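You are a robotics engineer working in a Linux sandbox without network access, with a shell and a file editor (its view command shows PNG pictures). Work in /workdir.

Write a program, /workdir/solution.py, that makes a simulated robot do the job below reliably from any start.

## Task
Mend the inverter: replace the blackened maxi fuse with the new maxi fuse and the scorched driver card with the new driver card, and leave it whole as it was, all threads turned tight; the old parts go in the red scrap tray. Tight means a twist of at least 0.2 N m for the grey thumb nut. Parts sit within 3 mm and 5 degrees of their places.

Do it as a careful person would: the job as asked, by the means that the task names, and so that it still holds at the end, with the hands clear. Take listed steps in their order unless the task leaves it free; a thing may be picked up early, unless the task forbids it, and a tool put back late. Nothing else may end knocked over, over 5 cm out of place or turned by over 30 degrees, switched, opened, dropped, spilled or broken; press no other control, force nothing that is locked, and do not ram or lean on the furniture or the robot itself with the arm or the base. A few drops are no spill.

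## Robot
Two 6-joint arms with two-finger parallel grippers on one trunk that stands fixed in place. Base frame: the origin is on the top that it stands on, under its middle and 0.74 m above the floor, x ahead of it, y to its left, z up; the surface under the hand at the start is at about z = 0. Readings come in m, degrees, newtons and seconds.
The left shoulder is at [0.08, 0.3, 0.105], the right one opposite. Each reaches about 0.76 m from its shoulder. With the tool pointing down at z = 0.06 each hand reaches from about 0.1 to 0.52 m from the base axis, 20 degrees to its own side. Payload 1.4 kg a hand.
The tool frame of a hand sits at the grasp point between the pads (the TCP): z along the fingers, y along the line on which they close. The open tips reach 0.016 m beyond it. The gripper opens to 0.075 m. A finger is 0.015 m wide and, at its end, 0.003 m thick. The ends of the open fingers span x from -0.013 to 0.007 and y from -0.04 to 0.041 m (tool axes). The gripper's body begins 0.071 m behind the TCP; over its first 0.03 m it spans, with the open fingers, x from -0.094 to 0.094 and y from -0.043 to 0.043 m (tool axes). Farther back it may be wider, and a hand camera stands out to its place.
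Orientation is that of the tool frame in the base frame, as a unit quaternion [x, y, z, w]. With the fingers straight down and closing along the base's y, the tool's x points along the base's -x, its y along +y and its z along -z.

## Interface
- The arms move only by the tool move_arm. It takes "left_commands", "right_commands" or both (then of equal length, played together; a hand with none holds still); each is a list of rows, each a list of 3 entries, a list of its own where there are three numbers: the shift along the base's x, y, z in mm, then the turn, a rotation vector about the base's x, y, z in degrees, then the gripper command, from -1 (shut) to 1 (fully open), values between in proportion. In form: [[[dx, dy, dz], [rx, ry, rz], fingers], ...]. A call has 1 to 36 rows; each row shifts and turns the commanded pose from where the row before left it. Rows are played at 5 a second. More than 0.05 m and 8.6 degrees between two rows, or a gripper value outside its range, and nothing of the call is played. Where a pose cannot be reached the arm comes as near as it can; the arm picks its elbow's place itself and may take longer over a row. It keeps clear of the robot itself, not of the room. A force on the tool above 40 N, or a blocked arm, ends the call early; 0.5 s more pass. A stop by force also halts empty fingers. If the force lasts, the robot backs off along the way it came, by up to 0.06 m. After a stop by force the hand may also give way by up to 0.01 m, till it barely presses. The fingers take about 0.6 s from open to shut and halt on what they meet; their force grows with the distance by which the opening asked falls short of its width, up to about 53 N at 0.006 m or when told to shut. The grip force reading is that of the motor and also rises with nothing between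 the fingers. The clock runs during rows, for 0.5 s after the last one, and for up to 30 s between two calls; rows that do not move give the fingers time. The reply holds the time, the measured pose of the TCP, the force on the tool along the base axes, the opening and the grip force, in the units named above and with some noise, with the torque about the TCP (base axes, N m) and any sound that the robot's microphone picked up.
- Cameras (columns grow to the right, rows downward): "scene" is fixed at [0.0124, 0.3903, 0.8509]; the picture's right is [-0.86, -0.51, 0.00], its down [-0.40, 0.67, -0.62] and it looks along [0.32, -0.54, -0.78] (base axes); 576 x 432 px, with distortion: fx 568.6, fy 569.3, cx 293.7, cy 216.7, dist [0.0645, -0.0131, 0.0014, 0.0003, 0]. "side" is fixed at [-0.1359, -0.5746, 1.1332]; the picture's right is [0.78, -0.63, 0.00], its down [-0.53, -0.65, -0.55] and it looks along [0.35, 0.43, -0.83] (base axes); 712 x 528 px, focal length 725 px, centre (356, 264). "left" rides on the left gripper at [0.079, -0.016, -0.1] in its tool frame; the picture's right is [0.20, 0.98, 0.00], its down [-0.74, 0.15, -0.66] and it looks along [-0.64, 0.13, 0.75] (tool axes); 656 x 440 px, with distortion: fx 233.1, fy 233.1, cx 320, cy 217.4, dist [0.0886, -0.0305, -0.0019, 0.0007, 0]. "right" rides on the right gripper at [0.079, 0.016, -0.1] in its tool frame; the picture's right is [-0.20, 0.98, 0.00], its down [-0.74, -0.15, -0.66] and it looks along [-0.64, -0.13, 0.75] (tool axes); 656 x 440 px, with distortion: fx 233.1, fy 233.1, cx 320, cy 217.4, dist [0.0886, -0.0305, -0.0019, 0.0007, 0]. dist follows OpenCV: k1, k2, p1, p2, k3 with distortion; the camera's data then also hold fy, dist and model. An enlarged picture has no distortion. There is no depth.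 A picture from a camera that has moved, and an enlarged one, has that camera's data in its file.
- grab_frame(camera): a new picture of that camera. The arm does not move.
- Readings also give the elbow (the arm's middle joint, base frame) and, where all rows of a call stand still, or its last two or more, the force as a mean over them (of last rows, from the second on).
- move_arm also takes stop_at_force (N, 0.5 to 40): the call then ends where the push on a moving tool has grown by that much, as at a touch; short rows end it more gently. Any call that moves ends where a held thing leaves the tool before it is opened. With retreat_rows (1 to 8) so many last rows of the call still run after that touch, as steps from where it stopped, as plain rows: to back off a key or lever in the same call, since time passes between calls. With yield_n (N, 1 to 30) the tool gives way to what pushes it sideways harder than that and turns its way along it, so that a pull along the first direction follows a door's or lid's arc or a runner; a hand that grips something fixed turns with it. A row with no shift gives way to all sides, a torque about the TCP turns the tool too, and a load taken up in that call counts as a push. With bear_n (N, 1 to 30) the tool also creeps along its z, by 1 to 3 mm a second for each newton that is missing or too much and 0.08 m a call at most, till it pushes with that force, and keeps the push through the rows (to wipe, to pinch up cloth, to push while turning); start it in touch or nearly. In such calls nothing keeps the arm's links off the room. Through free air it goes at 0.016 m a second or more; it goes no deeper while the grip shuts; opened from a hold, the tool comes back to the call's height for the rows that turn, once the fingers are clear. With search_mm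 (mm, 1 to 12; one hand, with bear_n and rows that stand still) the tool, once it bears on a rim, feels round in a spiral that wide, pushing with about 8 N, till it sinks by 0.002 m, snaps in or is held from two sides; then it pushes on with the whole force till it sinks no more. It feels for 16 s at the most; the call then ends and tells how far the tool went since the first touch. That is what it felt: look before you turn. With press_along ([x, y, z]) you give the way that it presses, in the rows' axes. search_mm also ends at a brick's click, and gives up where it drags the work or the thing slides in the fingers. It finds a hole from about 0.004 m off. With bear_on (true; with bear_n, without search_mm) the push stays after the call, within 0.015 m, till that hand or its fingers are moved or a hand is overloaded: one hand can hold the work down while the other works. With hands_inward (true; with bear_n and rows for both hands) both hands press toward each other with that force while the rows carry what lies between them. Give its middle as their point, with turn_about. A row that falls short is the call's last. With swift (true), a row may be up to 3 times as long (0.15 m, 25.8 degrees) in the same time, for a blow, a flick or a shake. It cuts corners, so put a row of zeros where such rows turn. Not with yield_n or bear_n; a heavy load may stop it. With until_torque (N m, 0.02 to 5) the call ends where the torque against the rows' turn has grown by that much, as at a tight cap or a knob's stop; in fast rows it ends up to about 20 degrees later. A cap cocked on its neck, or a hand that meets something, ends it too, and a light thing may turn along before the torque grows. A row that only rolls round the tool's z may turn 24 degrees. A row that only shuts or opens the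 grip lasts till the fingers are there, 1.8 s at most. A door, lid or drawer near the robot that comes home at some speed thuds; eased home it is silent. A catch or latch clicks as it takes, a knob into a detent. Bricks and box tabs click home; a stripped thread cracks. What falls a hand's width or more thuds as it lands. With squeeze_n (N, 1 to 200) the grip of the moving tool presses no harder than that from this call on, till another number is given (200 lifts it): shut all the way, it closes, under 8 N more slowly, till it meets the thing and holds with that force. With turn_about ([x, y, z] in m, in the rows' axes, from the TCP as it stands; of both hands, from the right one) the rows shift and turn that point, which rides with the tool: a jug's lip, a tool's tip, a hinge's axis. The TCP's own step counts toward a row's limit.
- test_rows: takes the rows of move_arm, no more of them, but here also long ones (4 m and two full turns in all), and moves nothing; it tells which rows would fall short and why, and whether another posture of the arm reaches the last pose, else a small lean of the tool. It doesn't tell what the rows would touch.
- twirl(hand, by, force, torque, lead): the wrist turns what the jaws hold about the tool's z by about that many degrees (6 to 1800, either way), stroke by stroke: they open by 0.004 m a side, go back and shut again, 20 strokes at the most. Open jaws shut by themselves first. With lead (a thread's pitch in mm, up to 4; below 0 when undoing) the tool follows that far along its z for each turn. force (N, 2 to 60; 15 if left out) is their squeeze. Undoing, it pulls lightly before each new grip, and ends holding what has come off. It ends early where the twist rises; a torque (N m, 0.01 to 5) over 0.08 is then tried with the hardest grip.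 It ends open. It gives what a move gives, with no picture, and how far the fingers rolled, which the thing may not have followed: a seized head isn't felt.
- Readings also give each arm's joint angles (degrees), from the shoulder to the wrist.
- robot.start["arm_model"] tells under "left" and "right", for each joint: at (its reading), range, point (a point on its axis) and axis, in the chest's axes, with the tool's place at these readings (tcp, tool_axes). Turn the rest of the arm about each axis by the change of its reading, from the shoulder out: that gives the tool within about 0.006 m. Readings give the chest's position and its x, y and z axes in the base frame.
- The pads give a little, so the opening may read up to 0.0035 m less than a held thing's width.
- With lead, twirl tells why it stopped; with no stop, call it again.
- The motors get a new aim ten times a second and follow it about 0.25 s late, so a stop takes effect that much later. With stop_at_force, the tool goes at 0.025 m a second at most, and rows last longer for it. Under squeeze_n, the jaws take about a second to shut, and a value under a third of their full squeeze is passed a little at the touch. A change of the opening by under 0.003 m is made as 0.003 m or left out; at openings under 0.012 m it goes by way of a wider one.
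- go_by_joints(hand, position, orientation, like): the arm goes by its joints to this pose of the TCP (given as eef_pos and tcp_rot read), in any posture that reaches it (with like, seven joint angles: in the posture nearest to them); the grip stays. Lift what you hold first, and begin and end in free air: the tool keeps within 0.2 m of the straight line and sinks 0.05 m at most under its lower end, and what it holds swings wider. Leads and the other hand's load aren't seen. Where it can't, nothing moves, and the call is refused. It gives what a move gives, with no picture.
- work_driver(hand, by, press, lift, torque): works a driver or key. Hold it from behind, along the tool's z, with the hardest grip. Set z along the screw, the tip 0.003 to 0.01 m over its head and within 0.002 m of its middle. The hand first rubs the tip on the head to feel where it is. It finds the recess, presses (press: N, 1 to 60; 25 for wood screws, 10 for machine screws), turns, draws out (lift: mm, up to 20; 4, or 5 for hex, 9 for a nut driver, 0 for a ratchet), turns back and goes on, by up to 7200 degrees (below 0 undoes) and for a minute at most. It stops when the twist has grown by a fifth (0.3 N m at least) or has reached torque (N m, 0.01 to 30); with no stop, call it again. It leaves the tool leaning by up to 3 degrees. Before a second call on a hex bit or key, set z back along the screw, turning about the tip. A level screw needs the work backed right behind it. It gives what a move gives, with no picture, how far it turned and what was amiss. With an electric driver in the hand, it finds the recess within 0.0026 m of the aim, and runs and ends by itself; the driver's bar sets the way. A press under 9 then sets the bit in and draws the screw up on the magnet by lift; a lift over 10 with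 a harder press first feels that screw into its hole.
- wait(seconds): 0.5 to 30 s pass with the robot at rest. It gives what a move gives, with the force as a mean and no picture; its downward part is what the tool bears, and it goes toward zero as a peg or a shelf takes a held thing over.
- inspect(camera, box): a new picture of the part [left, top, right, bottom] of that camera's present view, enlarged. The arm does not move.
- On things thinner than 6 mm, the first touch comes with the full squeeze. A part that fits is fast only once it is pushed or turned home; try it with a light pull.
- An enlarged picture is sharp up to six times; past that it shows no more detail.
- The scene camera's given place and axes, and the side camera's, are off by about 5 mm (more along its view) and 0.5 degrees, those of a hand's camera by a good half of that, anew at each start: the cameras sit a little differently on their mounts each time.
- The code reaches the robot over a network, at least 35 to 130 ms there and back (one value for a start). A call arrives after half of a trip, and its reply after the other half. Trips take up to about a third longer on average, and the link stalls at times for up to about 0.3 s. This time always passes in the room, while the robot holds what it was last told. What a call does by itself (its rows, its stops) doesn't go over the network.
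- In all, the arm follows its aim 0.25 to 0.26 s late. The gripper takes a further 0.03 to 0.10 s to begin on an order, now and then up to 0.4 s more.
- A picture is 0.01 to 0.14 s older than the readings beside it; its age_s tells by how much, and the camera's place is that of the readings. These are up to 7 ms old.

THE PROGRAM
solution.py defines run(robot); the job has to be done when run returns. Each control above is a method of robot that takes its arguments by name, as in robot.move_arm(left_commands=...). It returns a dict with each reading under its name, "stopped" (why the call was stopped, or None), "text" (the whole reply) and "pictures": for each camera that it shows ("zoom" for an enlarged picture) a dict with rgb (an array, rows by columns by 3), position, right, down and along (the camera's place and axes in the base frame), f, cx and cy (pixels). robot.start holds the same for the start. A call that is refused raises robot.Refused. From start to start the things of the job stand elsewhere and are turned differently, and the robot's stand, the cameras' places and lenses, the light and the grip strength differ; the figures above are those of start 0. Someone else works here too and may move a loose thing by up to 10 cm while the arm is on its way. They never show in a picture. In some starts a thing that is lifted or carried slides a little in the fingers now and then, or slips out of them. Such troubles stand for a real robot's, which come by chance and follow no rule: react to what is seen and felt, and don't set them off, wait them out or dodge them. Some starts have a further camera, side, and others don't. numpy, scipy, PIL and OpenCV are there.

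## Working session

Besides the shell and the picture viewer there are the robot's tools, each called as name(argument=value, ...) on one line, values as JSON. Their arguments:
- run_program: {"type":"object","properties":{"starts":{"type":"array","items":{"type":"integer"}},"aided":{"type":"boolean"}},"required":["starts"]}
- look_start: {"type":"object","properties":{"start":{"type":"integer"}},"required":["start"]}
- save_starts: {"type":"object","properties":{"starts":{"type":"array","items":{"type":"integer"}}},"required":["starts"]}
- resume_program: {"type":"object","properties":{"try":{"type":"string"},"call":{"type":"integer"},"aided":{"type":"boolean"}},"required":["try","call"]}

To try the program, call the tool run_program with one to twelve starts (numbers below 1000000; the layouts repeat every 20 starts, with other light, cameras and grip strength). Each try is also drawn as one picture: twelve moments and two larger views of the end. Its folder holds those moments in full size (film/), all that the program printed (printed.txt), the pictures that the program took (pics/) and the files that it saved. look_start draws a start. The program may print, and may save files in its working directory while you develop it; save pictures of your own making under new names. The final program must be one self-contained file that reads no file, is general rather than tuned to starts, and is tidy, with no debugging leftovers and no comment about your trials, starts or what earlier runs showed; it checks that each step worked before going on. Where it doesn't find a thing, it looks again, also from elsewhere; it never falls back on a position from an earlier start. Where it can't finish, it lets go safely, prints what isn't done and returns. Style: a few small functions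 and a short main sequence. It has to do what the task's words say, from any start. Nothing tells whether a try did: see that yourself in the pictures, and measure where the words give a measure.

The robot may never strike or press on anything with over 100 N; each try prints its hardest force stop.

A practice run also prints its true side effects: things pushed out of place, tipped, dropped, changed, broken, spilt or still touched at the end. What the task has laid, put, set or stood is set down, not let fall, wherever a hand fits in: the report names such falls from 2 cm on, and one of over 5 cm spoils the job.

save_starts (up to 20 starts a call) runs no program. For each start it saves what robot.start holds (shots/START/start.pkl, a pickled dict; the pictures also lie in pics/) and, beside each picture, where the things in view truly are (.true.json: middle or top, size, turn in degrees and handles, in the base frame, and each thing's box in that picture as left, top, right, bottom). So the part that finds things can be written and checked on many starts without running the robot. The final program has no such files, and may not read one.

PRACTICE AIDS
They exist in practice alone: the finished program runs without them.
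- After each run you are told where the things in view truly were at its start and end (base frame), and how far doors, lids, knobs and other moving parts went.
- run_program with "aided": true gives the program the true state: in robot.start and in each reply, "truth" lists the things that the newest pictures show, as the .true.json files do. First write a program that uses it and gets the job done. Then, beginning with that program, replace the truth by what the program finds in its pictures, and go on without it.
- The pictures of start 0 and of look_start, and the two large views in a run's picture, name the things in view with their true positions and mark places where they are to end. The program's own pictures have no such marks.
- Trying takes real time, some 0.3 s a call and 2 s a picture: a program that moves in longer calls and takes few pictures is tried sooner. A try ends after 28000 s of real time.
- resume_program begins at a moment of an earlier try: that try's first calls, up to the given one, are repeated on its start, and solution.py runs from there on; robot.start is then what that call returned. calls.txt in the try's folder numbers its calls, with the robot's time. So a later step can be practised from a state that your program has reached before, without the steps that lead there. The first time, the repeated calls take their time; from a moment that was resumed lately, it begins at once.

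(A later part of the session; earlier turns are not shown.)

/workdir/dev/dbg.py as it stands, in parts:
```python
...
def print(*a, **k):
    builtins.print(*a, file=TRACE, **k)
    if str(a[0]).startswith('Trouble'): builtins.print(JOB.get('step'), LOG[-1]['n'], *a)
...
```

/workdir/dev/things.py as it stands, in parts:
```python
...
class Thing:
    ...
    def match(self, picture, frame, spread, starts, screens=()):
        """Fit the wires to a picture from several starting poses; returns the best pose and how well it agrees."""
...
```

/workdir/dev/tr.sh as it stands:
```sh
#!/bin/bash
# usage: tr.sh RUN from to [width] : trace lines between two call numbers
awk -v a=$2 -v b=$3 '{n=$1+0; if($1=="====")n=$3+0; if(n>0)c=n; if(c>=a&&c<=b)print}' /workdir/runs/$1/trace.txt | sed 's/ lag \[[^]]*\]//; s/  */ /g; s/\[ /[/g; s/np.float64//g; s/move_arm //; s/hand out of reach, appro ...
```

View /workdir/runs/038_start139/film.png

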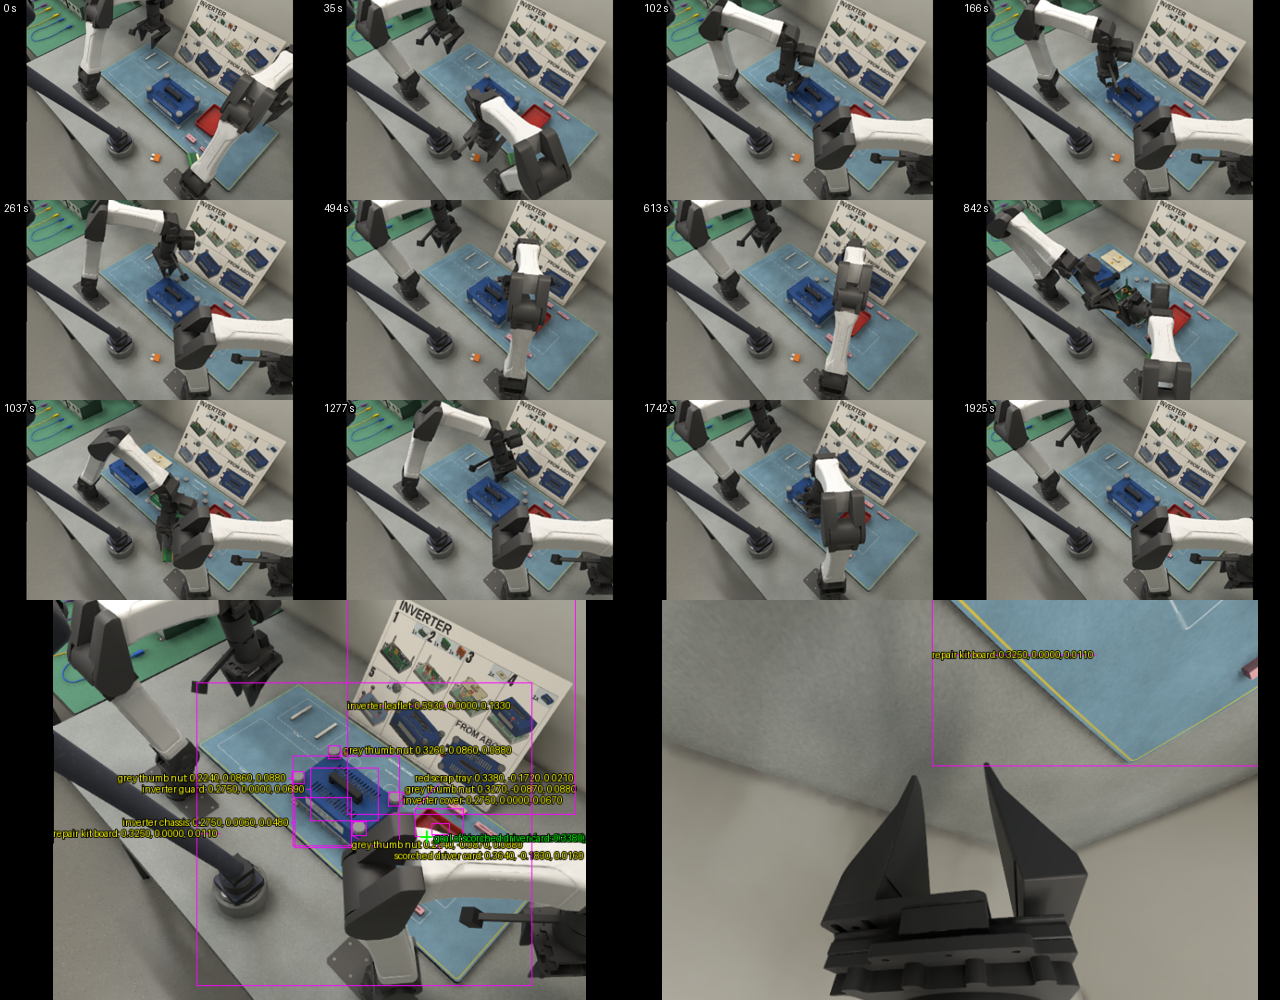

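```bash
cd /workdir && export PYTHONPATH=$PYTHONPATH:/workdir/dev && dev/tr.sh 038_start128 630 660 190 | head -50; echo ------; dev/tr.sh 038_start139 636 712 190 | head -90
```

```text
630 seen old card 0.76 [38.2 -211.6 65.5 -20.2 -16.3 -70.4] change [-0.4 1.3 0.5] [2.5 0.7 -0.2]
632 settle True r p[35.9 -212.1 65.3] e[0.6 1.3 0.1][0.2 0.1 -0. ] F [-0.8 -0.1 -3.6] w 11.1 57.1
633 glide r p[36. -213.7 49.9] e[0.6 -0.3 3.7][-0.3 -0. 0.1] F [-1. 0.5 3.4] w 11.1 56.5
634 jaws 29 r p[36.5 -213. 48. ] F [0.3 0. 1.4] w 29.1 0.1
635 glide r p[37.5 -211.4 137.6] e[0.9 1.6 -0.4][0.4 -0.3 -0. ] F [-0.4 -0.1 -3.1] w 29.1 0.1
chose gap 20.0 cost 5.5 75 yaw 1 pitch 0 [20.2 -202.9 138. ] 
636 travel r p[18.2 -204.3 137.6] e[-2. -1.5 -0.4][0. 0.1 0.2] F [-6.5 -2.8 -4.1] w 74.8 0.0
637 fix r 185 [-0.1 0.4 -0.6 -0.3 0. 0.2]
638 seen tray 0.89 [21. -204. 32.7 0.5 -0.2 -37.7] change [0.9 -1.1 0.2] [-0.4 1.9 -0.1]
639 covered 1963 r p[18.3 -203.9 138.2] F [-6.5 -2.8 -4.1] w 74.8 0.0
==== mark 639 step 11 fit the new card t=986
chose gap 6.0 cost 2.3 64.0 yaw 46 pitch 15 [-266.7 -249.1 19.4] ((49.6),)
641 travel r p[-268.3 -249.9 48.9] e[-1.6 -0.8 -0.5][-0.1 0.3 -0.2] F [-1.7 -1. 2.6] w 63.9 0.1
642 fix r 70 [0.3 -1.3 1.7 0.2 0.3 -0.3]
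643 seen new card 0.79 [-271.4 -250.1 11.6 32.2 -75.4 38. ] change [-0.4 3.4 3.9] [0.9 -0.1 -0.3]
644 !! right OOR: row 1 (row 1: the arm would meet the robot's body; short by 0.011 m and 2.0 degrees)
Trouble: the right arm was stopped on its way.
648 glide r p[-269.3 -247.1 135.4] e[-0.4 3.1 -2.6][0.3 0.1 0.1] F [0.7 -3.1 -3.4] w 63.9 0.1
chose gap 20.0 cost 3.2 75 yaw 6 pitch 0 [-260.5 -238.8 74.9] 
650 travel r p[-260.3 -238.9 76.1] e[0.2 -0.1 1.1][-0.4 0. 0.1] F [0.6 0.2 3.2] w 74.8 0.2
651 fix r 39 [0.1 0.4 1. -0.1 0.1 -0. ]
652 seen new card 0.72 [-269.9 -251.2 7.8 31.9 -75.1 38.6] change [1.5 -1.1 16. ] [31.9 -75.1 38.6]
654 travel r p[-13.7 -440.1 148. ] e[-1.6 -0.1 -2. ][-0.3 1. -0.2] F [-3. 2.4 -3.6] w 74.8 0.0
chose gap 6.0 cost 0.0 64.0 yaw -134 pitch 35 [-260.7 -241.7 18.2] ((49.6),)
656 travel l p[-260. -243.2 50.6] e[0.7 -1.5 2.5][-0.2 -0. 0.1] F [0. -0.9 2.2] w 63.6 0.1
657 fix l 4 [0. -0.2 0.3 0.1 0. -0. ]
658 seen new card 0.71 [-272.1 -250.6 8.7 31.9 -75.2 38.3] change [-2.2 0.6 1. ] [0.2 -0. -0.2]
659 glide l p[-263.4 -241.7 39.6] e[-0.5 -0.6 2.4][-0.1 0.1 0.1] F [1.2 0. 3.2] w 63.6 0.0
------
636 travel r p[63. -174. 136.6] e[-1.6 -2.4 -1.4][-0.2 0.3 -0.1] F [-6.8 -2. -4.3] w 75.0 0.0
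637 fix r 162 [-0.2 0.3 0. 0. -0.3 -0.1]
638 seen tray 0.86 [65.5 -171.8 32.6 -0.6 1.7 1.9] change [0.5 -0.4 -0. ] [0.3 -0.1 -0.1]
639 covered 1856 r p[63.2 -173.6 136.6] F [-6.8 -2. -4.3] w 75.0 0.0
==== mark 639 step 11 fit the new card t=950
640 travel r p[-65.7 -440. 151.2] e[-1. -0. 1.2][0.3 0.3 -0.2] F [3.6 -2.2 3.4] w 75.0 0.1
chose gap 3.5 cost 6.3 23 yaw 37 pitch -15 [-118.2 -207.9 25.8] (9,)
642 travel l p[-119.3 -206.7 58.7] e[-1.1 1.2 2.9][0.1 0. 0.3] F [-0.3 -1.9 2.6] w 22.6 0.1
643 fix l 206 [-0.2 0.6 -1.3 -0.2 0.1 0.2]
644 seen new card 0.86 [-136.4 -216.5 13.2 -18.1 -92.3 -29.3] change [-3.6 1. 2.3] [-0.5 1.8 2.9]
645 glide l p[-123.6 -204. 39.1] e[-0.9 2.8 -7. ][0.9 0.3 0. ] F [5. -9.9 1.5] w 22.6 0.0
652 settle False l p[-123.3 -206.1 44.9] e[-0.6 0.8 -1.2][0.3 -0.2 0.3] F [1.7 -6.8 1.1] w 22.6 0.1
653 glide l p[-122. -206.2 34. ] e[0.6 0.6 5.9][-0.1 -0.2 -0.1] F [0.6 -2.4 2.9] w 22.6 0.1
654 jaws 0 l p[-124. -205.9 36.5] F [1.4 -3.2 4.4] w 0.0 41.5
Trouble: the fingers have missed the new card.
657 jaws 14 l p[-125. -205.2 37.4] F [0.1 -0.5 -0.7] w 13.9 0.1
658 glide l p[-125.5 -199.8 132.4] e[-0.5 5.4 -5.6][2. 0.3 0.1] F [2.2 -8.9 3.4] w 13.9 0.0
660 travel l p[-11.2 301.1 149.8] e[-3.9 0.6 -0.2][-0.3 0.3 0.4] F [4.3 -1.9 3.1] w 13.9 0.1
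chose gap 20.0 cost 7.0 75 yaw -21 pitch 3 [-122.6 -224.5 158. ] 
661 travel r p[-121.5 -225.2 158.7] e[1.1 -0.6 0.7][0.5 -0.4 -0. ] F [3.3 -1.6 2.3] w 75.0 0.1
662 fix r 215 [1.4 -0.6 1. -0.2 0.1 0.3]
663 seen new card 0.75 [-133.6 -219.2 10.2 -20.9 -92.2 -33.7] change [2.1 -3.8 17.1] [-20.9 -92.2 -33.7]
664 travel r p[-66.4 -439.9 147.5] e[-1.7 0.1 -2.5][0.5 0.6 -0.2] F [-1.6 2.7 -3.5] w 75.0 0.0
chose gap 0.1 cost 6.3 23 yaw 35 pitch -15 [-119.2 -210.7 25.3] (9,)
666 travel l p[-121.4 -210.6 60.1] e[-2.3 0.1 4.7][-0.3 -0.2 0. ] F [0.9 -0.9 2.7] w 22.9 0.1
667 fix l 210 [-0.1 0.5 -1.2 -0.3 -0. 0. ]
668 seen new card 0.86 [-135.5 -218.5 13.8 -20.8 -91.3 -33.7] change [-1.9 0.7 3.3] [0.3 0.8 0.1]
669 glide l p[-121.9 -208.2 41.4] e[-0.8 1.8 -5.2][0.8 0.2 0.1] F [6.4 -9.1 0.7] w 22.9 0.1
673 settle True l p[-120.8 -210.6 46. ] e[0.3 -0.7 -0.6][-0.1 -0.1 0.1] F [4.5 -10. 1. ] w 22.9 0.1
674 glide l p[-122.7 -206.1 33.3] e[-1.6 3.9 4.7][0.4 0.3 0.1] F [4.9 -9.5 3.6] w 22.9 0.1
675 jaws 0 l p[-123.4 -208.5 39.7] F [2.7 -4.6 2.4] w 7.5 53.9
676 glide l p[-123.7 -207.2 71.6] e[-0.3 1.3 1.9][-0.2 -0.1 -0.3] F [-4.4 9.7 -3.2] w 7.5 53.9
chose gap 0.5 cost -1.7 25.5 yaw 35 pitch -28 [-158.3 -140.2 32.6] 
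679 travel l p[-162.5 -140.4 54.3] e[-4.2 -0.2 8.8][-1. 0.8 -0. ] F [-1.2 -0.1 6.1] w 7.5 54.1
680 fix l 100 [2.4 0.6 1.8 0.1 -0.2 0.2]
681 seen new card -0.07 [-192.9 -150.1 33.6 -29.9 -75.9 -30.6] change [-9.8 1.2 1.1] [-1.5 0.9 -4.4]
681 seen new card 0.80 [-187.5 -148.1 35.9 -42.5 -73.6 -42.5] change [-7.6 0.2 4. ] [-3.6 0.2 -20.3]
688 settle False l p[-167.1 -129.3 43.7] e[-8.9 8.9 0.8][-3.8 -2.9 -11.4] F [-1.5 -0.8 3.9] w 7.5 53.8
689 glide l p[-166.3 -127.3 27.2] e[-8.1 10.9 3.2][-3.1 -3. -11.4] F [0.2 2.9 8.4] w 7.5 54.0
690 jaws 26 l p[-166.4 -127. 27.4] F [0.9 -0.9 0.8] w 25.5 0.1
691 glide l p[-161.1 -131.2 131. ] e[5.3 -4.2 -7. ][-0.1 -0.5 0.3] F [-0.2 -0.3 -3.3] w 25.5 0.1
693 travel l p[-4.9 304.2 149.2] e[2.5 3.6 -0.8][0.9 0.7 0.5] F [4.2 -1.1 2.2] w 25.5 0.0
chose gap 6.0 cost 0.0 64.0 yaw -215 pitch 35 [-176.9 -147. 18.1] ((49.6),)
695 travel r p[-178.5 -148.6 46.6] e[-1.6 -1.6 -1.5][-0.6 0.3 0.1] F [0.1 -0.2 3.1] w 64.0 0.0
696 fix r 127 [-2.5 1.6 0.8 -0.1 -0.1 -0.3]
697 seen new card 0.67 [-184.3 -136.1 8.8 -32.7 -78.1 -37.4] change [1.7 1. 1.8] [-1.6 -2.2 -10.8]
698 glide r p[-174.9 -145.7 38.2] e[0.1 -0.1 0.3][0.4 -0.1 0.2] F [1.5 2.5 2. ] w 64.0 0.0
698 settle True r p[-174.9 -145.7 38.2] e[0.1 -0.1 0.3][0.4 -0.1 0.2] F [1.5 2.5 2. ] w 64.0 0.0
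699 !! right OOR: row 4 (row 4: the arm would meet the robot's body; short by 0.004 m and 0.0 degrees)
Trouble: the right arm was stopped on its way.
703 glide r p[-168.5 -138.1 135.3] e[4. 3.1 -2.7][0.7 -0.3 -0. ] F [-1.8 -1.3 -2.6] w 64.0 0.0
chose gap 20.0 cost 3.2 75 yaw -5 pitch 0 [-173.1 -147.5 74.9] 
705 travel r p[-173.7 -150. 74.8] e[-0.5 -2.5 -0.1][-0.6 0.1 0.1] F [-2.1 1.5 2.7] w 75.0 0.1
706 fix r 121 [0.7 -1.3 0.9 0.5 -0. -0.3]
707 seen new card 0.93 [-183.9 -136.8 7.8 -31.4 -75.3 -37.7] change [0.3 -0.6 16. ] [-31.4 -75.3 -37.7]
chose gap 6.0 cost 2.0 64.0 yaw -225 pitch 0 [-181.5 -139.2 19. ] ((49.6),)
710 travel r p[-182.2 -140. 47.2] e[-0.8 -0.7 -1.8][-0.7 -0.1 0.2] F [0.4 1.1 2.9] w 64.0 0.0
711 fix r 128 [-0.8 0.5 -1.8 0. 0.3 -0.3]
712 seen new card 0.81 [-185.5 -135. 12.3 -30.7 -74.2 -38.8] change [-1.8 1.8 4.1] [1.4 0.5 -0.4]
```

```bash
cd /workdir && export PYTHONPATH=$PYTHONPATH:/workdir/dev && dev/tr.sh 038_start134 500 680 200 | grep -E " at | in |Trouble|mark|seen new|!!" | head -90
```

```text
503 seen new fuse 0.80 [-103.8 -139.6 109. -44.3 -49.8 -72.6] change [-1.9 -1.5 -0.6] [0.1 0.5 -0.6]
==== mark 503 plug t=782
508 seen new fuse 0.73 [-25.3 28.1 86.3 -0.6 -0.2 -0. ] change [-0.2 0.6 0.7] [-0.2 0.1 -0.2]
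515 at [2.4 -1.6 14.8 -0.6 -0.3 0.8] [[-21.0, 29.0, 51.0, -89.0, 1]] l p[-22.8 32.5 72.3] F [-0.3 0.3 2. ] w 8.1 51.5
516 in [0.3 -2.8 11.7 0.2 -0.1 1. ] [[-22.0, 29.0, 50.0, -89.0, 1]] l p[-23.7 32.6 70.2] F [-0.3 0. 6.6] w 8.1 51.2
517 in [0. -2.9 11.1 0.2 0.1 1. ] [[-22.0, 29.0, 50.0, -89.0, 1]] l p[-24. 32.5 69.7] F [-0.2 -0.1 12.7] w 8.1 51.0
519 seen new fuse 0.74 [-22.9 27.1 65.6 0.1 -0.2 1.1] change [0. 0. 0.1] [-0.2 -0.2 0.1]
525 at [2.4 -1. 17.5 -0.5 -0.7 0.3] [[-21.0, 30.0, 54.0, -89.0, 1]] l p[-22.2 33.3 75.4] F [5.1 -2.4 1.4] w 8.1 51.2
526 in [-2.1 -0.3 11.8 0.3 0.1 0.6] [[-25.0, 32.0, 49.0, -89.0, 1]] l p[-26. 35. 70.4] F [1.3 0.2 4.4] w 8.1 50.9
527 in [-2.8 -0.3 10.9 0.4 0.3 0.6] [[-25.0, 32.0, 49.0, -89.0, 1]] l p[-26.7 35. 69.5] F [0.7 1.6 10.6] w 8.1 50.9
529 seen new fuse 0.76 [-26. 29.9 65.3 0.4 0.1 0.8] change [0. 0. 0.1] [0. -0.1 0. ]
538 at [0.9 -1.4 13.4 -0.2 -0.3 0. ] [[-22.0, 28.0, 50.0, -89.0, 1]] l p[-23.5 32.3 70.4] F [-0.7 -1.5 3.2] w 8.1 51.5
539 in [-0.5 -2.4 12.2 -0.3 -0.4 0.4] [[-22.0, 28.0, 49.0, -89.0, 1]] l p[-24.3 32.2 69.9] F [0.3 -1.7 9.3] w 8.1 50.4
540 in [-0.9 -2.4 11.9 -0.3 -0.3 0.3] [[-22.0, 28.0, 49.0, -89.0, 1]] l p[-24.7 32.2 69.5] F [0.7 -1.4 14.2] w 8.1 51.0
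542 seen new fuse 0.76 [-23.9 28.8 68. -1.5 -0.8 0.2] change [-0.2 1.2 1.6] [-1.2 -0.4 -0.2]
549 at [-2.8 2.7 13.3 0.2 0. 0. ] [[-27.0, 33.0, 50.0, -89.0, 2]] l p[-27.3 35.8 70.6] F [0.4 1. 5.7] w 8.1 50.7
550 in [-4.4 0.7 11.7 0.1 -0. 0.3] [[-27.0, 32.0, 50.0, -89.0, 2]] l p[-28.1 35.5 69.9] F [2.8 1.4 10.8] w 8.1 50.5
551 in [-4.8 0.5 11.6 0.1 0.1 0.3] [[-27.0, 32.0, 50.0, -89.0, 2]] l p[-28.5 35.3 69.7] F [1.4 2.5 13.9] w 8.1 51.1
553 seen new fuse 0.74 [-27.6 31.2 66.9 2. 0. 0.7] change [-0.1 1.2 0.7] [1.9 0.1 0.3]
563 at [1.8 -0.2 13.7 -0.1 -0.6 0.1] [[-22.0, 30.0, 51.0, -90.0, 1]] l p[-22.5 33.8 71.3] F [0.5 0.5 2.3] w 8.1 51.6
564 in [0.6 -1.4 11.6 -0. -0.4 0.3] [[-22.0, 30.0, 49.0, -90.0, 0]] l p[-23.2 33.4 69.8] F [1.4 -0.3 7.1] w 8.1 51.0
565 in [-0. -1.4 11.1 -0. -0.2 0.3] [[-22.0, 30.0, 49.0, -90.0, 0]] l p[-23.8 33.4 69.2] F [-0.8 1.3 12.8] w 8.1 50.7
567 seen new fuse 0.77 [-22.9 29.8 67.7 -1.9 -0.6 -0.1] change [-0.3 1.1 2. ] [-1.9 -0.2 -0.4]
574 at [-1. 1.5 13.5 -0.2 0.1 0.4] [[-24.0, 32.0, 50.0, -89.0, 2]] l p[-25.2 35.4 70.2] F [0.9 0.1 6.7] w 8.1 50.9
575 in [-1.9 1. 12.2 -0.1 -0.2 0.4] [[-24.0, 32.0, 50.0, -89.0, 2]] l p[-25.6 35.4 69.8] F [1.4 -1.4 10.5] w 8.1 50.9
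576 in [-2.3 0.9 11.8 -0.1 -0. 0.3] [[-24.0, 32.0, 50.0, -89.0, 2]] l p[-25.9 35.3 69.5] F [1.8 -0.2 15.8] w 8.1 51.2
578 seen new fuse 0.74 [-25.4 32.2 67.6 -0.1 -0.1 0.4] change [-0.2 1.2 1.4] [-0.1 0.1 0.1]
584 at [0.7 1.3 12.9 0.1 -0.2 0.2] [[-23.0, 32.0, 50.0, -89.0, 2]] l p[-23.9 35.4 70.5] F [4.1 -2.5 2. ] w 8.1 51.5
585 in [-0.8 0. 11.5 -0. -0.2 0.6] [[-23.0, 32.0, 50.0, -89.0, 2]] l p[-24.6 34.9 69.8] F [0.1 1.7 8.3] w 8.1 51.1
586 in [-1. 0.2 11. -0. -0.1 0.6] [[-23.0, 32.0, 50.0, -89.0, 2]] l p[-24.7 35.1 69.3] F [1.5 -0.1 14.5] w 8.1 50.9
588 seen new fuse 0.75 [-23.9 29.6 65.4 1.2 0.1 0.8] change [0.1 -0. -0.3] [1.3 0.3 0.2]
598 at [0.8 -1.4 13.4 -0.2 -0.2 -0.2] [[-23.0, 27.0, 49.0, -90.0, 1]] l p[-23.2 31. 70.2] F [-0.4 -0.2 4. ] w 8.1 50.7
599 in [-0.2 -4.3 11.9 -0.2 -0.3 -0. ] [[-23.0, 27.0, 49.0, -90.0, 1]] l p[-23.9 30.4 69.7] F [0.8 1.2 9.3] w 8.1 51.6
600 in [-1.2 -4.4 11.4 -0.3 -0.1 -0.1] [[-23.0, 27.0, 49.0, -90.0, 1]] l p[-24.9 30.3 69.1] F [0.3 0. 13. ] w 8.1 51.3
602 seen new fuse 0.74 [-24.1 26.5 66.6 0.6 -0.5 0.1] change [-0.1 1.1 0.6] [0.8 -0.3 0.1]
612 at [-2.6 2.9 13.1 0.2 0.2 0.4] [[-26.0, 31.0, 49.0, -89.0, 0]] l p[-26.4 35.3 70. ] F [-0.4 -1.3 5.6] w 8.1 51.2
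613 in [-3.4 0.6 11.4 0.1 0.1 0.6] [[-26.0, 31.0, 49.0, -89.0, 0]] l p[-27.1 35.2 69.4] F [-0.1 -3.2 10.9] w 8.1 51.2
614 in [-4. 0.7 10.9 0.1 0.2 0.6] [[-26.0, 31.0, 49.0, -89.0, 0]] l p[-27.7 35.3 68.9] F [1.2 -1.4 15.9] w 8.1 50.6
616 seen new fuse 0.76 [-26.8 29.6 65.2 -0.9 0.4 0.4] change [0.1 -0.8 -0.3] [-0.8 0.3 -0.2]
624 at [5.3 -1.8 17. -0.8 -1.1 0.1] [[-19.0, 28.0, 54.0, -90.0, 1]] l p[-19.5 31.8 74.1] F [0.4 1.6 2.1] w 8.1 51.0
625 in [1.7 -1.7 11.9 -0.2 -0.5 0.1] [[-21.0, 30.0, 49.0, -90.0, 1]] l p[-22.1 33.1 69.8] F [-0.3 1.2 4.9] w 8.1 50.8
626 in [1.4 -1.9 11.5 -0.3 -0.3 0.1] [[-21.0, 30.0, 49.0, -90.0, 1]] l p[-22.3 32.9 69.4] F [1.1 1.1 11. ] w 8.1 51.6
628 seen new fuse 0.74 [-21.5 29. 66.8 0.8 -0.7 0.3] change [-0.1 1.3 0.7] [1. -0.2 0.2]
Trouble: the new fuse does not go in.
==== mark 631 plug t=921
636 seen new fuse 0.72 [-22.1 30.2 87. 0.1 -0.4 -0.2] change [-0.1 0.7 0.7] [0.3 0. -0. ]
644 at [-1. 0.6 12.7 -0. 0. -0.2] [[-24.0, 29.0, 48.0, -90.0, 0]] l p[-25.3 33.5 69. ] F [0.3 0.7 3.1] w 8.1 50.7
645 in [-2.7 -0.4 9.1 0.4 -0.1 -0. ] [[-24.0, 30.0, 46.0, -90.0, 0]] l p[-26.2 33.6 66.4] F [1.8 0.6 6.6] w 8.1 50.6
646 in [-3. -0.2 5.8 0.6 0.2 -0.1] [[-24.0, 30.0, 43.0, -90.0, 0]] l p[-26.6 33.7 63.1] F [2.6 0.7 9.6] w 8.1 51.0
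647 in [-3.7 -0.2 3.5 0.8 0.4 -0.2] [[-24.0, 30.0, 41.0, -90.0, 0]] l p[-27.2 33.7 60.8] F [2.2 1.2 16.4] w 8.1 50.7
648 !! heard: snap
648 in [-4.5 0.7 -1.2 1. 0.6 -0.2] [[-24.0, 30.0, 37.0, -90.0, 0]] l p[-28. 34.5 56.1] F [1.9 0.7 21.3] w 8.1 50.9
651 seen new fuse 0.60 [-25.9 29.3 54. 0. -0.1 -0.2] change [0. -0.4 -0.1] [-0.7 -0.1 0. ]
==== mark 655 step 10 scrap the old card t=947
```

```bash
cd /workdir && export PYTHONPATH=$PYTHONPATH:/workdir/dev && dev/tr.sh 038_start134 505 566 200 | grep -vE "seen new" | cut -c1-170 | head -70; grep -n "class Hand" dev/core.py
```

```text
506 travel l p[-24.5 33.7 90.1] e[-0.5 -2.3 0.9][-0.5 -0.2 0.1] F [-1.5 -1.9 3. ] w 8.1 50.8
507 fix l 130 [-0.4 -1.2 -0.6 -0. 0. -0.1]
509 glide l p[-23.1 32.7 79.2] e[0.7 -2.7 1.1][-0.4 -0.4 0. ] F [-0.2 -1.6 2.5] w 8.1 51.2
510 seen socket 0.48 [-24.5 29.2 31.7 0.6 -0.3 0.2] change [-1. -0.7 -1. ] [0.6 -0.3 0.2]
514 settle True l p[-25.7 35.5 77.3] e[-0.2 0. 0.2][0. -0.2 0.6] F [-1.8 0.6 0.4] w 8.1 51.0
515 glide l p[-22.8 32.5 72.3] e[2.7 -2.9 2.2][-0.6 -0.3 0.8] F [-0.3 0.3 2. ] w 8.1 51.5
515 at [2.4 -1.6 14.8 -0.6 -0.3 0.8] [[-21.0, 29.0, 51.0, -89.0, 1]] l p[-22.8 32.5 72.3] F [-0.3 0.3 2. ] w 8.1 51.5
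516 push [-0. -0. -6.] l p[-23.7 32.6 70.2] F [-0.3 0. 6.6] w 8.1 51.2
516 in [0.3 -2.8 11.7 0.2 -0.1 1. ] [[-22.0, 29.0, 50.0, -89.0, 1]] l p[-23.7 32.6 70.2] F [-0.3 0. 6.6] w 8.1 51.2
517 push [-0. -0. -11.] l p[-24. 32.5 69.7] F [-0.2 -0.1 12.7] w 8.1 51.0
517 in [0. -2.9 11.1 0.2 0.1 1. ] [[-22.0, 29.0, 50.0, -89.0, 1]] l p[-24. 32.5 69.7] F [-0.2 -0.1 12.7] w 8.1 51.0
520 glide l p[-24.8 36.5 76.6] e[-0.9 1.2 -1.5][0.2 0.2 0.5] F [-1.5 -0.3 -2.6] w 8.1 51.2
521 seen socket 0.49 [-23.9 28.9 32.2 0. -0.4 0.3] change [-0.3 -1.1 -0.5] [0. -0.4 0.3]
524 settle True l p[-25.9 35.7 77.9] e[-0.3 0.3 0.3][0.1 0.6 -0. ] F [-1.9 0.1 -4.2] w 8.1 51.1
525 glide l p[-22.2 33.3 75.4] e[3.4 -2.2 4.9][-0.5 -0.7 0.3] F [5.1 -2.4 1.4] w 8.1 51.2
525 at [2.4 -1. 17.5 -0.5 -0.7 0.3] [[-21.0, 30.0, 54.0, -89.0, 1]] l p[-22.2 33.3 75.4] F [5.1 -2.4 1.4] w 8.1 51.2
526 push [-0. -0. -6.] l p[-26. 35. 70.4] F [1.3 0.2 4.4] w 8.1 50.9
526 in [-2.1 -0.3 11.8 0.3 0.1 0.6] [[-25.0, 32.0, 49.0, -89.0, 1]] l p[-26. 35. 70.4] F [1.3 0.2 4.4] w 8.1 50.9
527 push [-0. -0. -11.] l p[-26.7 35. 69.5] F [0.7 1.6 10.6] w 8.1 50.9
527 in [-2.8 -0.3 10.9 0.4 0.3 0.6] [[-25.0, 32.0, 49.0, -89.0, 1]] l p[-26.7 35. 69.5] F [0.7 1.6 10.6] w 8.1 50.9
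530 glide l p[-24.8 34.7 78.8] e[-1.1 0. 1.5][0.1 0.1 0.8] F [-1.1 -2. -3.6] w 8.1 51.3
531 seen socket 0.50 [-23.9 29.1 32. -0. -0.3 0.4] change [-0.4 -0.9 -0.7] [-0. -0.3 0.4]
537 settle True l p[-24.8 34. 76.4] e[0. 0. -0.2][0.2 -0.1 -0. ] F [-1.3 -1. -2.8] w 8.1 50.9
538 glide l p[-23.5 32.3 70.4] e[1.3 -1.6 0.9][-0.2 -0.3 0. ] F [-0.7 -1.5 3.2] w 8.1 51.5
538 at [0.9 -1.4 13.4 -0.2 -0.3 0. ] [[-22.0, 28.0, 50.0, -89.0, 1]] l p[-23.5 32.3 70.4] F [-0.7 -1.5 3.2] w 8.1 51.5
539 push [-0. -0. -6.] l p[-24.3 32.2 69.9] F [0.3 -1.7 9.3] w 8.1 50.4
539 in [-0.5 -2.4 12.2 -0.3 -0.4 0.4] [[-22.0, 28.0, 49.0, -89.0, 1]] l p[-24.3 32.2 69.9] F [0.3 -1.7 9.3] w 8.1 50.4
540 push [-0. -0. -11.] l p[-24.7 32.2 69.5] F [0.7 -1.4 14.2] w 8.1 51.0
540 in [-0.9 -2.4 11.9 -0.3 -0.3 0.3] [[-22.0, 28.0, 49.0, -89.0, 1]] l p[-24.7 32.2 69.5] F [0.7 -1.4 14.2] w 8.1 51.0
543 glide l p[-25.7 35.9 75.8] e[-2. 1.1 -1.9][0.1 0.5 0.5] F [-5. 2. -3.3] w 8.1 51.0
544 seen socket 0.56 [-24.1 28.2 31.8 -0. -0.2 0.4] change [-0.6 -1.8 -0.9] [-0. -0.2 0.4]
548 settle True l p[-25.1 35. 77.1] e[0.3 -0.2 0.2][-0.5 -0.1 -0. ] F [4.4 -2.3 1.5] w 8.1 50.8
549 glide l p[-27.3 35.8 70.6] e[-1.9 0.5 0.7][0.2 0.1 0. ] F [0.4 1. 5.7] w 8.1 50.7
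549 at [-2.8 2.7 13.3 0.2 0. 0. ] [[-27.0, 33.0, 50.0, -89.0, 2]] l p[-27.3 35.8 70.6] F [0.4 1. 5.7] w 8.1 50.7
550 push [-0. -0. -6.] l p[-28.1 35.5 69.9] F [2.8 1.4 10.8] w 8.1 50.5
550 in [-4.4 0.7 11.7 0.1 -0. 0.3] [[-27.0, 32.0, 50.0, -89.0, 2]] l p[-28.1 35.5 69.9] F [2.8 1.4 10.8] w 8.1 50.5
551 push [-0. -0. -11.] l p[-28.5 35.3 69.7] F [1.4 2.5 13.9] w 8.1 51.1
551 in [-4.8 0.5 11.6 0.1 0.1 0.3] [[-27.0, 32.0, 50.0, -89.0, 2]] l p[-28.5 35.3 69.7] F [1.4 2.5 13.9] w 8.1 51.1
554 glide l p[-24.4 36.3 78. ] e[-0.7 1.5 0.3][0.1 -0.2 0.2] F [-2. -1.2 -2.1] w 8.1 50.6
555 seen socket 0.51 [-23.8 29.1 32.2 -0. -0.3 0.3] change [-0.2 -0.9 -0.5] [-0. -0.3 0.3]
562 settle False l p[-24.1 35.1 77.4] e[-0.3 -0. 0.2][-0.3 -0.1 0.3] F [-4. 3. -2.7] w 8.1 51.2
563 glide l p[-22.5 33.8 71.3] e[1.4 -1.3 1.2][-0.1 -0.6 0.1] F [0.5 0.5 2.3] w 8.1 51.6
563 at [1.8 -0.2 13.7 -0.1 -0.6 0.1] [[-22.0, 30.0, 51.0, -90.0, 1]] l p[-22.5 33.8 71.3] F [0.5 0.5 2.3] w 8.1 51.6
564 push [-0. -0. -6.] l p[-23.2 33.4 69.8] F [1.4 -0.3 7.1] w 8.1 51.0
564 in [0.6 -1.4 11.6 -0. -0.4 0.3] [[-22.0, 30.0, 49.0, -90.0, 0]] l p[-23.2 33.4 69.8] F [1.4 -0.3 7.1] w 8.1 51.0
565 push [-0. -0. -11.] l p[-23.8 33.4 69.2] F [-0.8 1.3 12.8] w 8.1 50.7
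565 in [-0. -1.4 11.1 -0. -0.2 0.3] [[-22.0, 30.0, 49.0, -90.0, 0]] l p[-23.8 33.4 69.2] F [-0.8 1.3 12.8] w 8.1 50.7
387:class Hand:
```

```bash
cd /workdir && sed -n '/^class Failed/,$p' dev/core.py
```

```text
class Failed(Exception):
    """A step that did not work."""


class Hand:
    """One arm, moved by true poses in the inverter's frame.

    The motors' readings are mapped to true poses by a Kalman filter that each picture of the board updates. Its
    state is the joints' offsets, a twist at the foot, a twist at the tool, and a local twist that fades with travel.
    """
    SPREAD = np.r_[[2.5] * 6, 10, 10, 5, 1, 1, 1.5, 3, 3, 4, .5, .5, .5, 1.2, 1.2, 1.2, .25, .25, .25]

    def __init__(self, robot, name):
        self.robot, self.name, self.side = robot, name, 1 if name == 'right' else -1
        self.foot = pose((60, -300 * self.side, 105))
        self.placed, self.other, self.load, self.held, self.span = self.foot, None, None, None, 0
        self.errors, self.doubt = np.zeros(24), np.diag(self.SPREAD ** 2)
        self.band, self.slack, self.grip, self.q = DEAD_BAND, np.zeros(6), 1., None
        self.aim, self.barred, self.gains = [], [], np.ones(3)
        self.read(robot.start)
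        self.command = self.q
        self.lens = Picture(robot.start['pictures'][name])
        self.mount = inv(self.foot @ forward(self.side, self.q)) @ self.lens.frame

    def read(self, reply):
        self.reply = reply
        reading = pose(1000 * np.array(reply[self.name + '_eef_pos']),
                       Rotation.from_quat(reply[self.name + '_tcp_rot']).as_matrix())
        before, self.q = self.q, inverse(self.side, inv(self.foot) @ reading)
        self.width = 1000 * reply[self.name + '_width']
        self.force = np.array(reply[self.name + '_wrist_force'])
        self.torque = np.array(reply[self.name + '_ft_torque'])
        self.squeeze = reply[self.name + '_finger_force']
        if before is not None:
            self.slack = np.clip(self.slack + self.q - before, -PLAY, PLAY)
            keep = np.r_[np.ones(18), np.full(6, np.exp(-norm(self.q - before) / 120))]
            self.errors = self.errors * keep
            self.band = DEAD_BAND + (self.band - DEAD_BAND) * keep[-1]
            self.doubt = self.doubt * np.outer(keep, keep) + np.diag((1 - keep ** 2) * self.SPREAD ** 2)
        self.bring_load()

    def bring_load(self):
        if self.load:
            self.load.frame = self.true() @ self.held

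    def true(self, q=None, errors=None):
        q, errors = self.q if q is None else q, self.errors if errors is None else errors
        arm = forward(self.side, q - np.clip(self.slack + q - self.q, -PLAY, PLAY) + errors[:6])
        return self.placed @ twist(errors[6:12]) @ arm @ twist(errors[12:18] + errors[18:])

    def joints(self, frame):
        """Motor angles for a true pose, before the gears' play."""
        arm = inv(self.placed @ twist(self.errors[6:12])) @ frame @ inv(twist(self.errors[12:18] + self.errors[18:]))
        return inverse(self.side, arm) - self.errors[:6]

    @property
    def base(self):
        return self.placed @ inv(self.foot)

    @property
    def place(self):
        return self.true()[:3, 3]

    # ---- moving

    def commands(self, path):
        """Commands that draw the joints along a path, each leading by the joint's play and dead band."""
        lead, slack, last, result = self.command - self.q, self.slack, self.q - self.slack, []
        for q in path:
            lead = np.clip(lead + 15 * (q - last), *self.band)
            slack = np.clip(slack + 3 * (q - last), -PLAY, PLAY)
            result.append(q + slack + lead)
            last = q
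        return result

    def play(self, commands, rest=2, first=0, **options):
        """Send joint commands as rows of the tool's pose; returns why the arm stopped early, if it did."""
        still = [[0, 0, 0], [0, 0, 0], self.grip]
        rows, before, scale = [still] * first, forward(self.side, self.command), 3 if options.get('swift') else 1
        for self.command in np.clip(np.reshape(commands, (-1, 6)), LOW + .5, HIGH - .5):
            after = forward(self.side, self.command)
            shift, rotation = after[:3, 3] - before[:3, 3], angles(after[:3, :3] @ before[:3, :3].T)
            parts = int(max(norm(shift) / 48, norm(rotation) / 8.4) / scale) + 1
            rows += [[(shift / parts).tolist(), (rotation / parts).tolist(), self.grip]] * parts
            before = after
        rows += [still] * rest
        for begin in range(0, len(rows), 36):
            self.read(self.robot.move_arm(**{self.name + '_commands': rows[begin:begin + 36]}, **options))
            stopped = self.reply['stopped'] or 'out of reach' in self.reply['text']
            slipped = self.load and self.width < self.span - 2.5
            if stopped or slipped:
                self.relax()
            if slipped:
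                thing, self.load = self.load, None
                thing.lost = thing.upset = True
                raise Failed(f'the {thing.name} has slipped from the fingers')
            if stopped:
                return stopped

    def relax(self):
        """Make the arm's command the pose that it has."""
        q, reading = self.q, self.foot @ forward(self.side, self.q)
        try:
            self.read(self.robot.go_by_joints(hand=self.name, position=(reading[:3, 3] / 1000).tolist(),
                                              orientation=Rotation.from_matrix(reading[:3, :3]).as_quat().tolist()))
            self.command = q
        except self.robot.Refused:
            if self.reply['stopped'] or 'out of reach' in self.reply['text']:
                self.command = q
            else:
                self.let_up()

    def levers(self, q):
        """How far the tool goes for a degree of each joint."""
        links = [self.true(q + unit)[:3, 3] - self.true(q - unit)[:3, 3] for unit in np.eye(6)]
        return np.array(links) / 2 / (1 - PLAY)[:, None]

    def strain(self, q, force):
        """How far the command has to lie beyond the joint angles q for the tool to push with a force."""
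        return np.degrees(self.levers(q)) @ force / 1000 / STIFFNESS

    def follow(self, path, force=None, **options):
        """Follow a path of joint angles, bearing on something with a force if one is given."""
        strains = [0 if force is None else self.strain(q, force) for q in path]
        if self.play([command + strain for command, strain in zip(self.commands(path), strains)], **options):
            self.barred += self.aim
            raise Failed(f'the {self.name} arm was stopped on its way')

    def push(self, force, path=(), **options):
        """Follow a path, and then press with a force."""
        links = path[-1] if len(path) else self.q - self.slack
        strain = self.strain(links, force)
        *commands, last = self.commands([*path, links + np.clip(strain, -.1, .1)])
        return self.play(commands + [last + strain], **options)

    def let_up(self):
        """Stop pressing."""
        self.play(self.q + self.band.mean(0), rest=1)

    def bearing(self, place):
        return heading(place - self.placed[:3, 3])

    def eased(self, frame):
        """A tool pose leaned outward as little as the ranges of the elbow and the wrist ask for."""
        across = turn(Z * self.bearing(frame[:3, 3])) @ Y
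        for _ in range(12):
            q = self.joints(frame)
            excess = min(max((LOW[2] + 4 - q[2]) / 5, (q[3] - HIGH[3] + 3.5) / 2), 8)
            if excess < .1:
                break
            frame = pose(frame[:3, 3], turn(-across * excess) @ frame[:3, :3])
        return frame

    def room(self, frame):
        return margin(self.joints(frame))

    def shape(self, frame, width):
        """Points on the hand and on the wrist's motor, which stands out from it."""
        wrist = apply(frame, -TOOL)
        across = turn(Z * self.bearing(wrist)) @ Y
        out = np.cross(frame[:3, 2], across) / norm(np.cross(frame[:3, 2], across))
        motor = np.array([(x, y, z) for x in (-25, 10, 45) for y in (-35, 0, 35) for z in (60, 100)])
        return np.vstack([apply(frame, np.vstack(hand_shape(width))), wrist + motor @ [np.cross(out, across), across, out]])

    def solids(self, frame, width):
        return [Solid(apply(frame, points)) for points in hand_shape(width)]

    def fingers(self, frame, width=None):
        return [apply(frame, finger(width or self.width, side, (16, 8, -8, -30, -45))) for side in (-1, 1)]

    def links(self, q):
        """The arm's column and upper arm, in the frame of its foot."""
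        shoulder = pose(rotation=turn(Z * self.side * q[0])) @ pose(20 * X, turn(Y * q[1]))
        return Rod(np.array([-105 * Z, 10 * Z]), 45), Rod(apply(shoulder, [0 * Z, UPPER_ARM * Z]), 57)

    def clearance(self, frame, width, obstacles):
        """The gap between the arm at a pose and the obstacles or the robot itself, which keeps its distance unasked."""
        q, other = self.joints(frame), self.other
        elbow = apply(self.placed, self.links(q)[1].end + np.outer([-54, 54], Y))
        points, read = np.vstack([self.shape(frame, width), elbow]), apply(forward(self.side, q), np.vstack(hand_shape(75)))
        trunk = [Rod(apply(self.base, [-40 * Z, 25 * Z]), 60), Rod(apply(self.base, [0 * Z, 75 * Z]), 46),
                 Rod(apply(self.base, [(0, 0, 90), (-170, 0, 600)]), 28)]
        return min(*(link.distance(read).min() for link in self.links(q)),
                   *(link.distance(apply(inv(other.placed), points)).min() for link in other.links(other.q)),
                   *(obstacle.distance(points).min() for obstacle in trunk + obstacles))

    def best(self, options, obstacles, enough=8.):
        """Of options (cost, opening, poses, ...), the one in reach with the most clearance for its cost, and its merit."""
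        def price(option):
            return option[0] + 8 * sum(norm(untwist(inv(frame) @ option[2][0])) < 15 for frame in self.barred)

        merit, chosen = -np.inf, None
        for option in sorted(options, key=price):
            cost, width, frames = price(option), *option[1:3]
            if enough - cost > merit and min(map(self.room, frames)) > 3:
                gap = min(self.clearance(frame, width, obstacles) for frame in frames)
                if gap > 0 and min(gap, enough) - cost > merit:
                    merit, chosen = min(gap, enough) - cost, option
        return chosen, merit

    def choose(self, options, obstacles, enough=8.):
        chosen, _ = self.best(options, obstacles, enough)
        if chosen is None:
            raise Failed(f'the {self.name} hand has no room')
        self.aim = [chosen[2][0]]
        return chosen[1:]

    def swing(self, frame, step=7.):
        """Travel through free air, joint by joint but without sinking on the way."""
        frame, start, height = self.eased(frame), self.q - self.slack, self.place[2]
        goal = np.clip(self.joints(frame), LOW + 2, HIGH - 2)
        count = int(max(abs(goal - start)[:5].max(), abs(goal - start)[5] / 2, norm(frame[:3, 3] - self.place) / 5) / step) + 1
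        path = []
        for part in np.arange(1, count + 1) / count:
            between = self.true(start + part * (goal - start))
            between[2, 3] = max(between[2, 3], height + part * (frame[2, 3] - height))
            path.append(self.joints(self.eased(between)))
        self.follow(path[:-1] + [goal], swift=True)

    def glide(self, frame, step=10., **options):
        """Move in a straight line, by about step mm a row."""
        start = self.true()
        shift, rotation = frame[:3, 3] - start[:3, 3], angles(frame[:3, :3] @ start[:3, :3].T)
        count = int(max(norm(shift), 2 * norm(rotation)) / step) + 1
        frames = [pose(start[:3, 3] + part * shift, turn(part * rotation) @ start[:3, :3])
                  for part in np.arange(1, count + 1) / count]
        self.follow([self.joints(self.eased(frame)) for frame in frames], **options)

    def rise(self, height, step=15.):
        if self.place[2] < height - 5:
            self.glide(shifted(self.true(), Z * (height - self.place[2])), step, rest=0)

    def travel(self, frame, height=SAFE):
        """Go up, over and down to a pose."""
        self.rise(height)
        self.swing(shifted(frame, Z * max(0, height - frame[2, 3])))
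        if frame[2, 3] < height:
            self.glide(frame, 15)

    def settle(self, frame, within=.6, square=.7):
        """Come to rest at a pose in free air, learning on the way how far each joint trails its command."""
        frame = self.eased(frame)
        for _ in range(7):
            before, links, miss = self.q, self.q - self.slack, frame[:3, 3] - self.place
            if norm(angles(frame[:3, :3] @ self.true()[:3, :3].T)) > square:
                change = self.joints(frame) - links
            elif norm(miss) > within:
                levers = self.levers(self.q)[:3]
                change = np.r_[np.linalg.solve(levers.T, miss), 0, 0, 0]
                change[:3] *= abs(change[:3]) * norm(levers, axis=1) > .25
            else:
                return True
            self.follow([links + change])
            lag = self.command - self.q + .1 * np.sign(change) * (abs(self.q - before) < .02)
            self.band = np.clip(np.where([change < -.02, change > .02], lag, self.band), DEAD_BAND - 1.2, DEAD_BAND + 1.2)
        return False

    def opening(self, width):
        """Set the opening that the next rows ask for."""
        self.grip = float(np.clip(width / 37.5 - 1, -1, 1))

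    def jaws(self, width):
        self.opening(width)
        self.play([], rest=1)

    # ---- seeing

    def picture(self, box=None):
        reply = self.robot.grab_frame(camera=self.name) if box is None else self.robot.inspect(camera=self.name, box=box)
        picture = Picture(next(iter(reply['pictures'].values())), self.gains)
        picture.frame = self.true() @ self.mount
        return picture

    def zoom(self, point, radius):
        """An enlarged picture of what lies within radius of a point."""
        self.lens.frame = self.true() @ self.mount
        half = np.clip(radius * self.lens.focal[0] / apply(inv(self.lens.frame), point)[2], 36, 215)
        half = half * self.lens.size / self.lens.size[1]
        middle = np.clip(self.lens.project(point), half, self.lens.size - half)
        return self.picture([int(value) for value in np.r_[middle - half, middle + half]])

    def balance(self):
        """Take the camera's colour cast from the board."""
        picture = self.picture()
        colours = plan_view(picture, picture.rgb, np.arange(-100, 200, 6), np.arange(-370, 371, 6), 8)
        red, green, blue = colours.transpose(2, 0, 1)
        bare = (.45 * blue < red) & (red < 1.05 * blue) & (green > .7 * np.percentile(green[green > 0], 80))
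        self.gains = self.gains * white_balance(colours[bare], (.8, 1, 1.1))

    def learn(self, change, covariance, slopes):
        """Take in a tool twist that a picture gave."""
        spread = slopes @ self.doubt @ slopes.T
        gain = self.doubt @ slopes.T @ np.linalg.inv(spread)
        wanted = self.true() @ twist(change)
        for _ in range(3):
            self.errors = self.errors + gain @ untwist(inv(self.true()) @ wanted)
        self.doubt = self.doubt - gain @ (spread - covariance) @ gain.T
        self.bring_load()

    def slopes(self):
        back = inv(self.true())
        return np.stack([untwist(back @ self.true(errors=self.errors + .01 * unit)) for unit in np.eye(24)], 1) / .01

    def locate(self):
        """Find the hand's true pose from the board's lines; whether enough of them are in view."""
        picture, slopes = self.picture(), self.slopes()
        lines, spread = painted_lines(picture), slopes @ self.doubt @ slopes.T
        starts = [np.eye(4)] + (likely_turns(picture, lines, 8) if spread[3:, 3:].trace() > 2 else [])
        fits = []
        for start in starts:
            frame = picture.frame @ start @ inv(self.mount)
            change, covariance, count = fit(picture, inv(self.mount), spread, match_board(picture, lines, inv(frame)),
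                                            (8, 5, 3, 2))
            fits.append((count, frame @ inv(twist(change)), covariance))
        self.count, frame, covariance = max(fits, key=lambda entry: entry[0])
        self.surprise = untwist(inv(self.true()) @ frame)
        if self.count > 80:
            self.learn(self.surprise, covariance, slopes)
        return self.count > 80

    def fingertips(self):
        """Rays from the camera to the two fingertips."""
        picture = self.picture([232, 140, 408, 258])
        bright, found = blur(picture.rgb, .8).max(2), []
        for side in (-1, 1):
            x, y = picture.pixels(apply(inv(self.mount), [5, side * (self.width / 2 + 1), 16])).astype(int)
            left, top = max(x - 45, 0), max(y - 45, 0)
            patch = bright[top:y + 45, left:x + 45]
            dark = patch < .6 * np.percentile(patch, 4) + .4 * min(np.percentile(patch[:15], 20), 2.5 * np.percentile(patch, 4))
            dark = cv2.morphologyEx(dark.astype(np.uint8), cv2.MORPH_OPEN, cv2.getStructuringElement(cv2.MORPH_ELLIPSE, (5, 5)))
            _, labels, stats, _ = cv2.connectedComponentsWithStats(dark)
            rows, columns = np.nonzero(labels == 1 + stats[1:, 4].argmax())
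            widths = np.bincount(rows)
            share = np.clip(150 - np.cumsum(widths) + widths, 0, widths) / np.maximum(widths, 1)
            found.append([np.average(columns, weights=share[rows]) + left, np.average(rows, weights=share[rows]) + top])
        return picture.rays(np.array(found))[:, :2]

    def calibrate(self):
        """Find where the camera sits on the hand, from its view of the fingertips over the bare board."""
        views = []
        for width in (75, 50, 25):
            self.jaws(width)
            views.append((self.width, self.fingertips()))

        def mount(five):
            return pose(self.mount[:3, 3] + five[:3], turn([five[3], 0, five[4]]) @ self.mount[:3, :3])

        def misses(five):
            tips = np.array([apply(inv(mount(five)), APEX + np.outer([-1, 1], Y) * (width / 2 + 1.57)) for width, _ in views])
            return np.r_[140 * (tips[..., :2] / tips[..., 2:] - [rays for _, rays in views]).ravel(), .03 * five[3:]]

        result = least_squares(misses, np.zeros(5))
        self.cal = np.r_[result.x, abs(result.fun).max()]
        if abs(result.fun).max() > .4:
            return False
        self.mount = mount(result.x)
        return True
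```

```bash
cd /workdir && cat > /tmp/pl.py <<'E'
import glob,re,sys
for d in sorted(glob.glob('/workdir/runs/03[578]_*/trace.txt')):
    step=None;c={}
    for l in open(d):
        m=re.match(r'==== mark \d+ step (\d+)',l)
        if m: step=int(m[1])
        if re.match(r'\d+ at \[',l): c[step]=c.get(step,0)+1
        if re.match(r'\d+ on \[',l): c[step]=c.get(step,0)+1
    print(d.split('/')[3],c,end=' | ')
E
python3 /tmp/pl.py; echo; cat /tmp/thr.py | head -30
```

```text
035_start0 {} | 035_start1 {} | 035_start12 {} | 035_start14 {} | 035_start17 {} | 035_start19 {} | 035_start2 {} | 035_start3 {} | 035_start4 {} | 035_start5 {} | 035_start7 {} | 035_start8 {} | 037_start102 {9: 6, 11: 60} | 037_start103 {9: 1, 11: 2, 12: 1, 13: 1} | 037_start105 {9: 3, 11: 1, 12: 1, 13: 1} | 037_start106 {9: 1, 11: 1, 12: 1, 13: 1} | 037_start108 {9: 3, 11: 3, 12: 1, 13: 1} | 037_start109 {9: 5, 11: 2, 12: 1, 13: 1} | 037_start112 {9: 1, 11: 2, 12: 1, 13: 1} | 037_start113 {9: 1, 11: 1, 12: 1, 13: 1} | 037_start114 {9: 2, 11: 4, 12: 1, 13: 1} | 037_start115 {9: 1, 11: 1, 12: 1, 13: 1} | 037_start116 {9: 1, 11: 1, 12: 1, 13: 1} | 037_start117 {9: 2, 11: 1, 12: 1, 13: 1} | 038_start102 {9: 1, 11: 7, 12: 1, 13: 1} | 038_start103 {9: 1, 11: 5, 12: 1, 13: 1} | 038_start116 {9: 6, 11: 1, 12: 1, 13: 1} | 038_start120 {9: 5, 11: 1, 12: 1, 13: 1} | 038_start121 {9: 9, 11: 1, 12: 1, 13: 1} | 038_start122 {9: 5, 11: 1, 12: 1, 13: 1} | 038_start123 {9: 3, 11: 1, 12: 1, 13: 4} | 038_start124 {9: 1, 11: 1, 12: 2, 13: 1} | 038_start125 {9: 2, 11: 8, 12: 1, 13: 1} | 038_start128 {9: 2, 11: 1, 12: 1, 13: 1} | 038_start134 {9: 11, 11: 3, 12: 1, 13: 1} | 038_start139 {9: 1, 11: 1, 12: 1, 13: 1} | 
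import glob,re,collections
for run in ('033','034','035','037'):
  for d in sorted(glob.glob(f'/workdir/runs/{run}_*')):
    t=open(d+'/trace.txt').read(); out=[]
    for seg in t.split('==== mark')[1:]:
        if 'start_thread' in seg.split('\n')[0]:
            z=[re.search(r'p\[([^\]]*)\]',l).group(1).split()[2] for l in seg.split('\n') if re.search(r'push \[-?0\. +-?0\. +-4\.\]',l)]
            out.append('/'.join(z))
    print(d[14:],' '.join(out)[:200])
```

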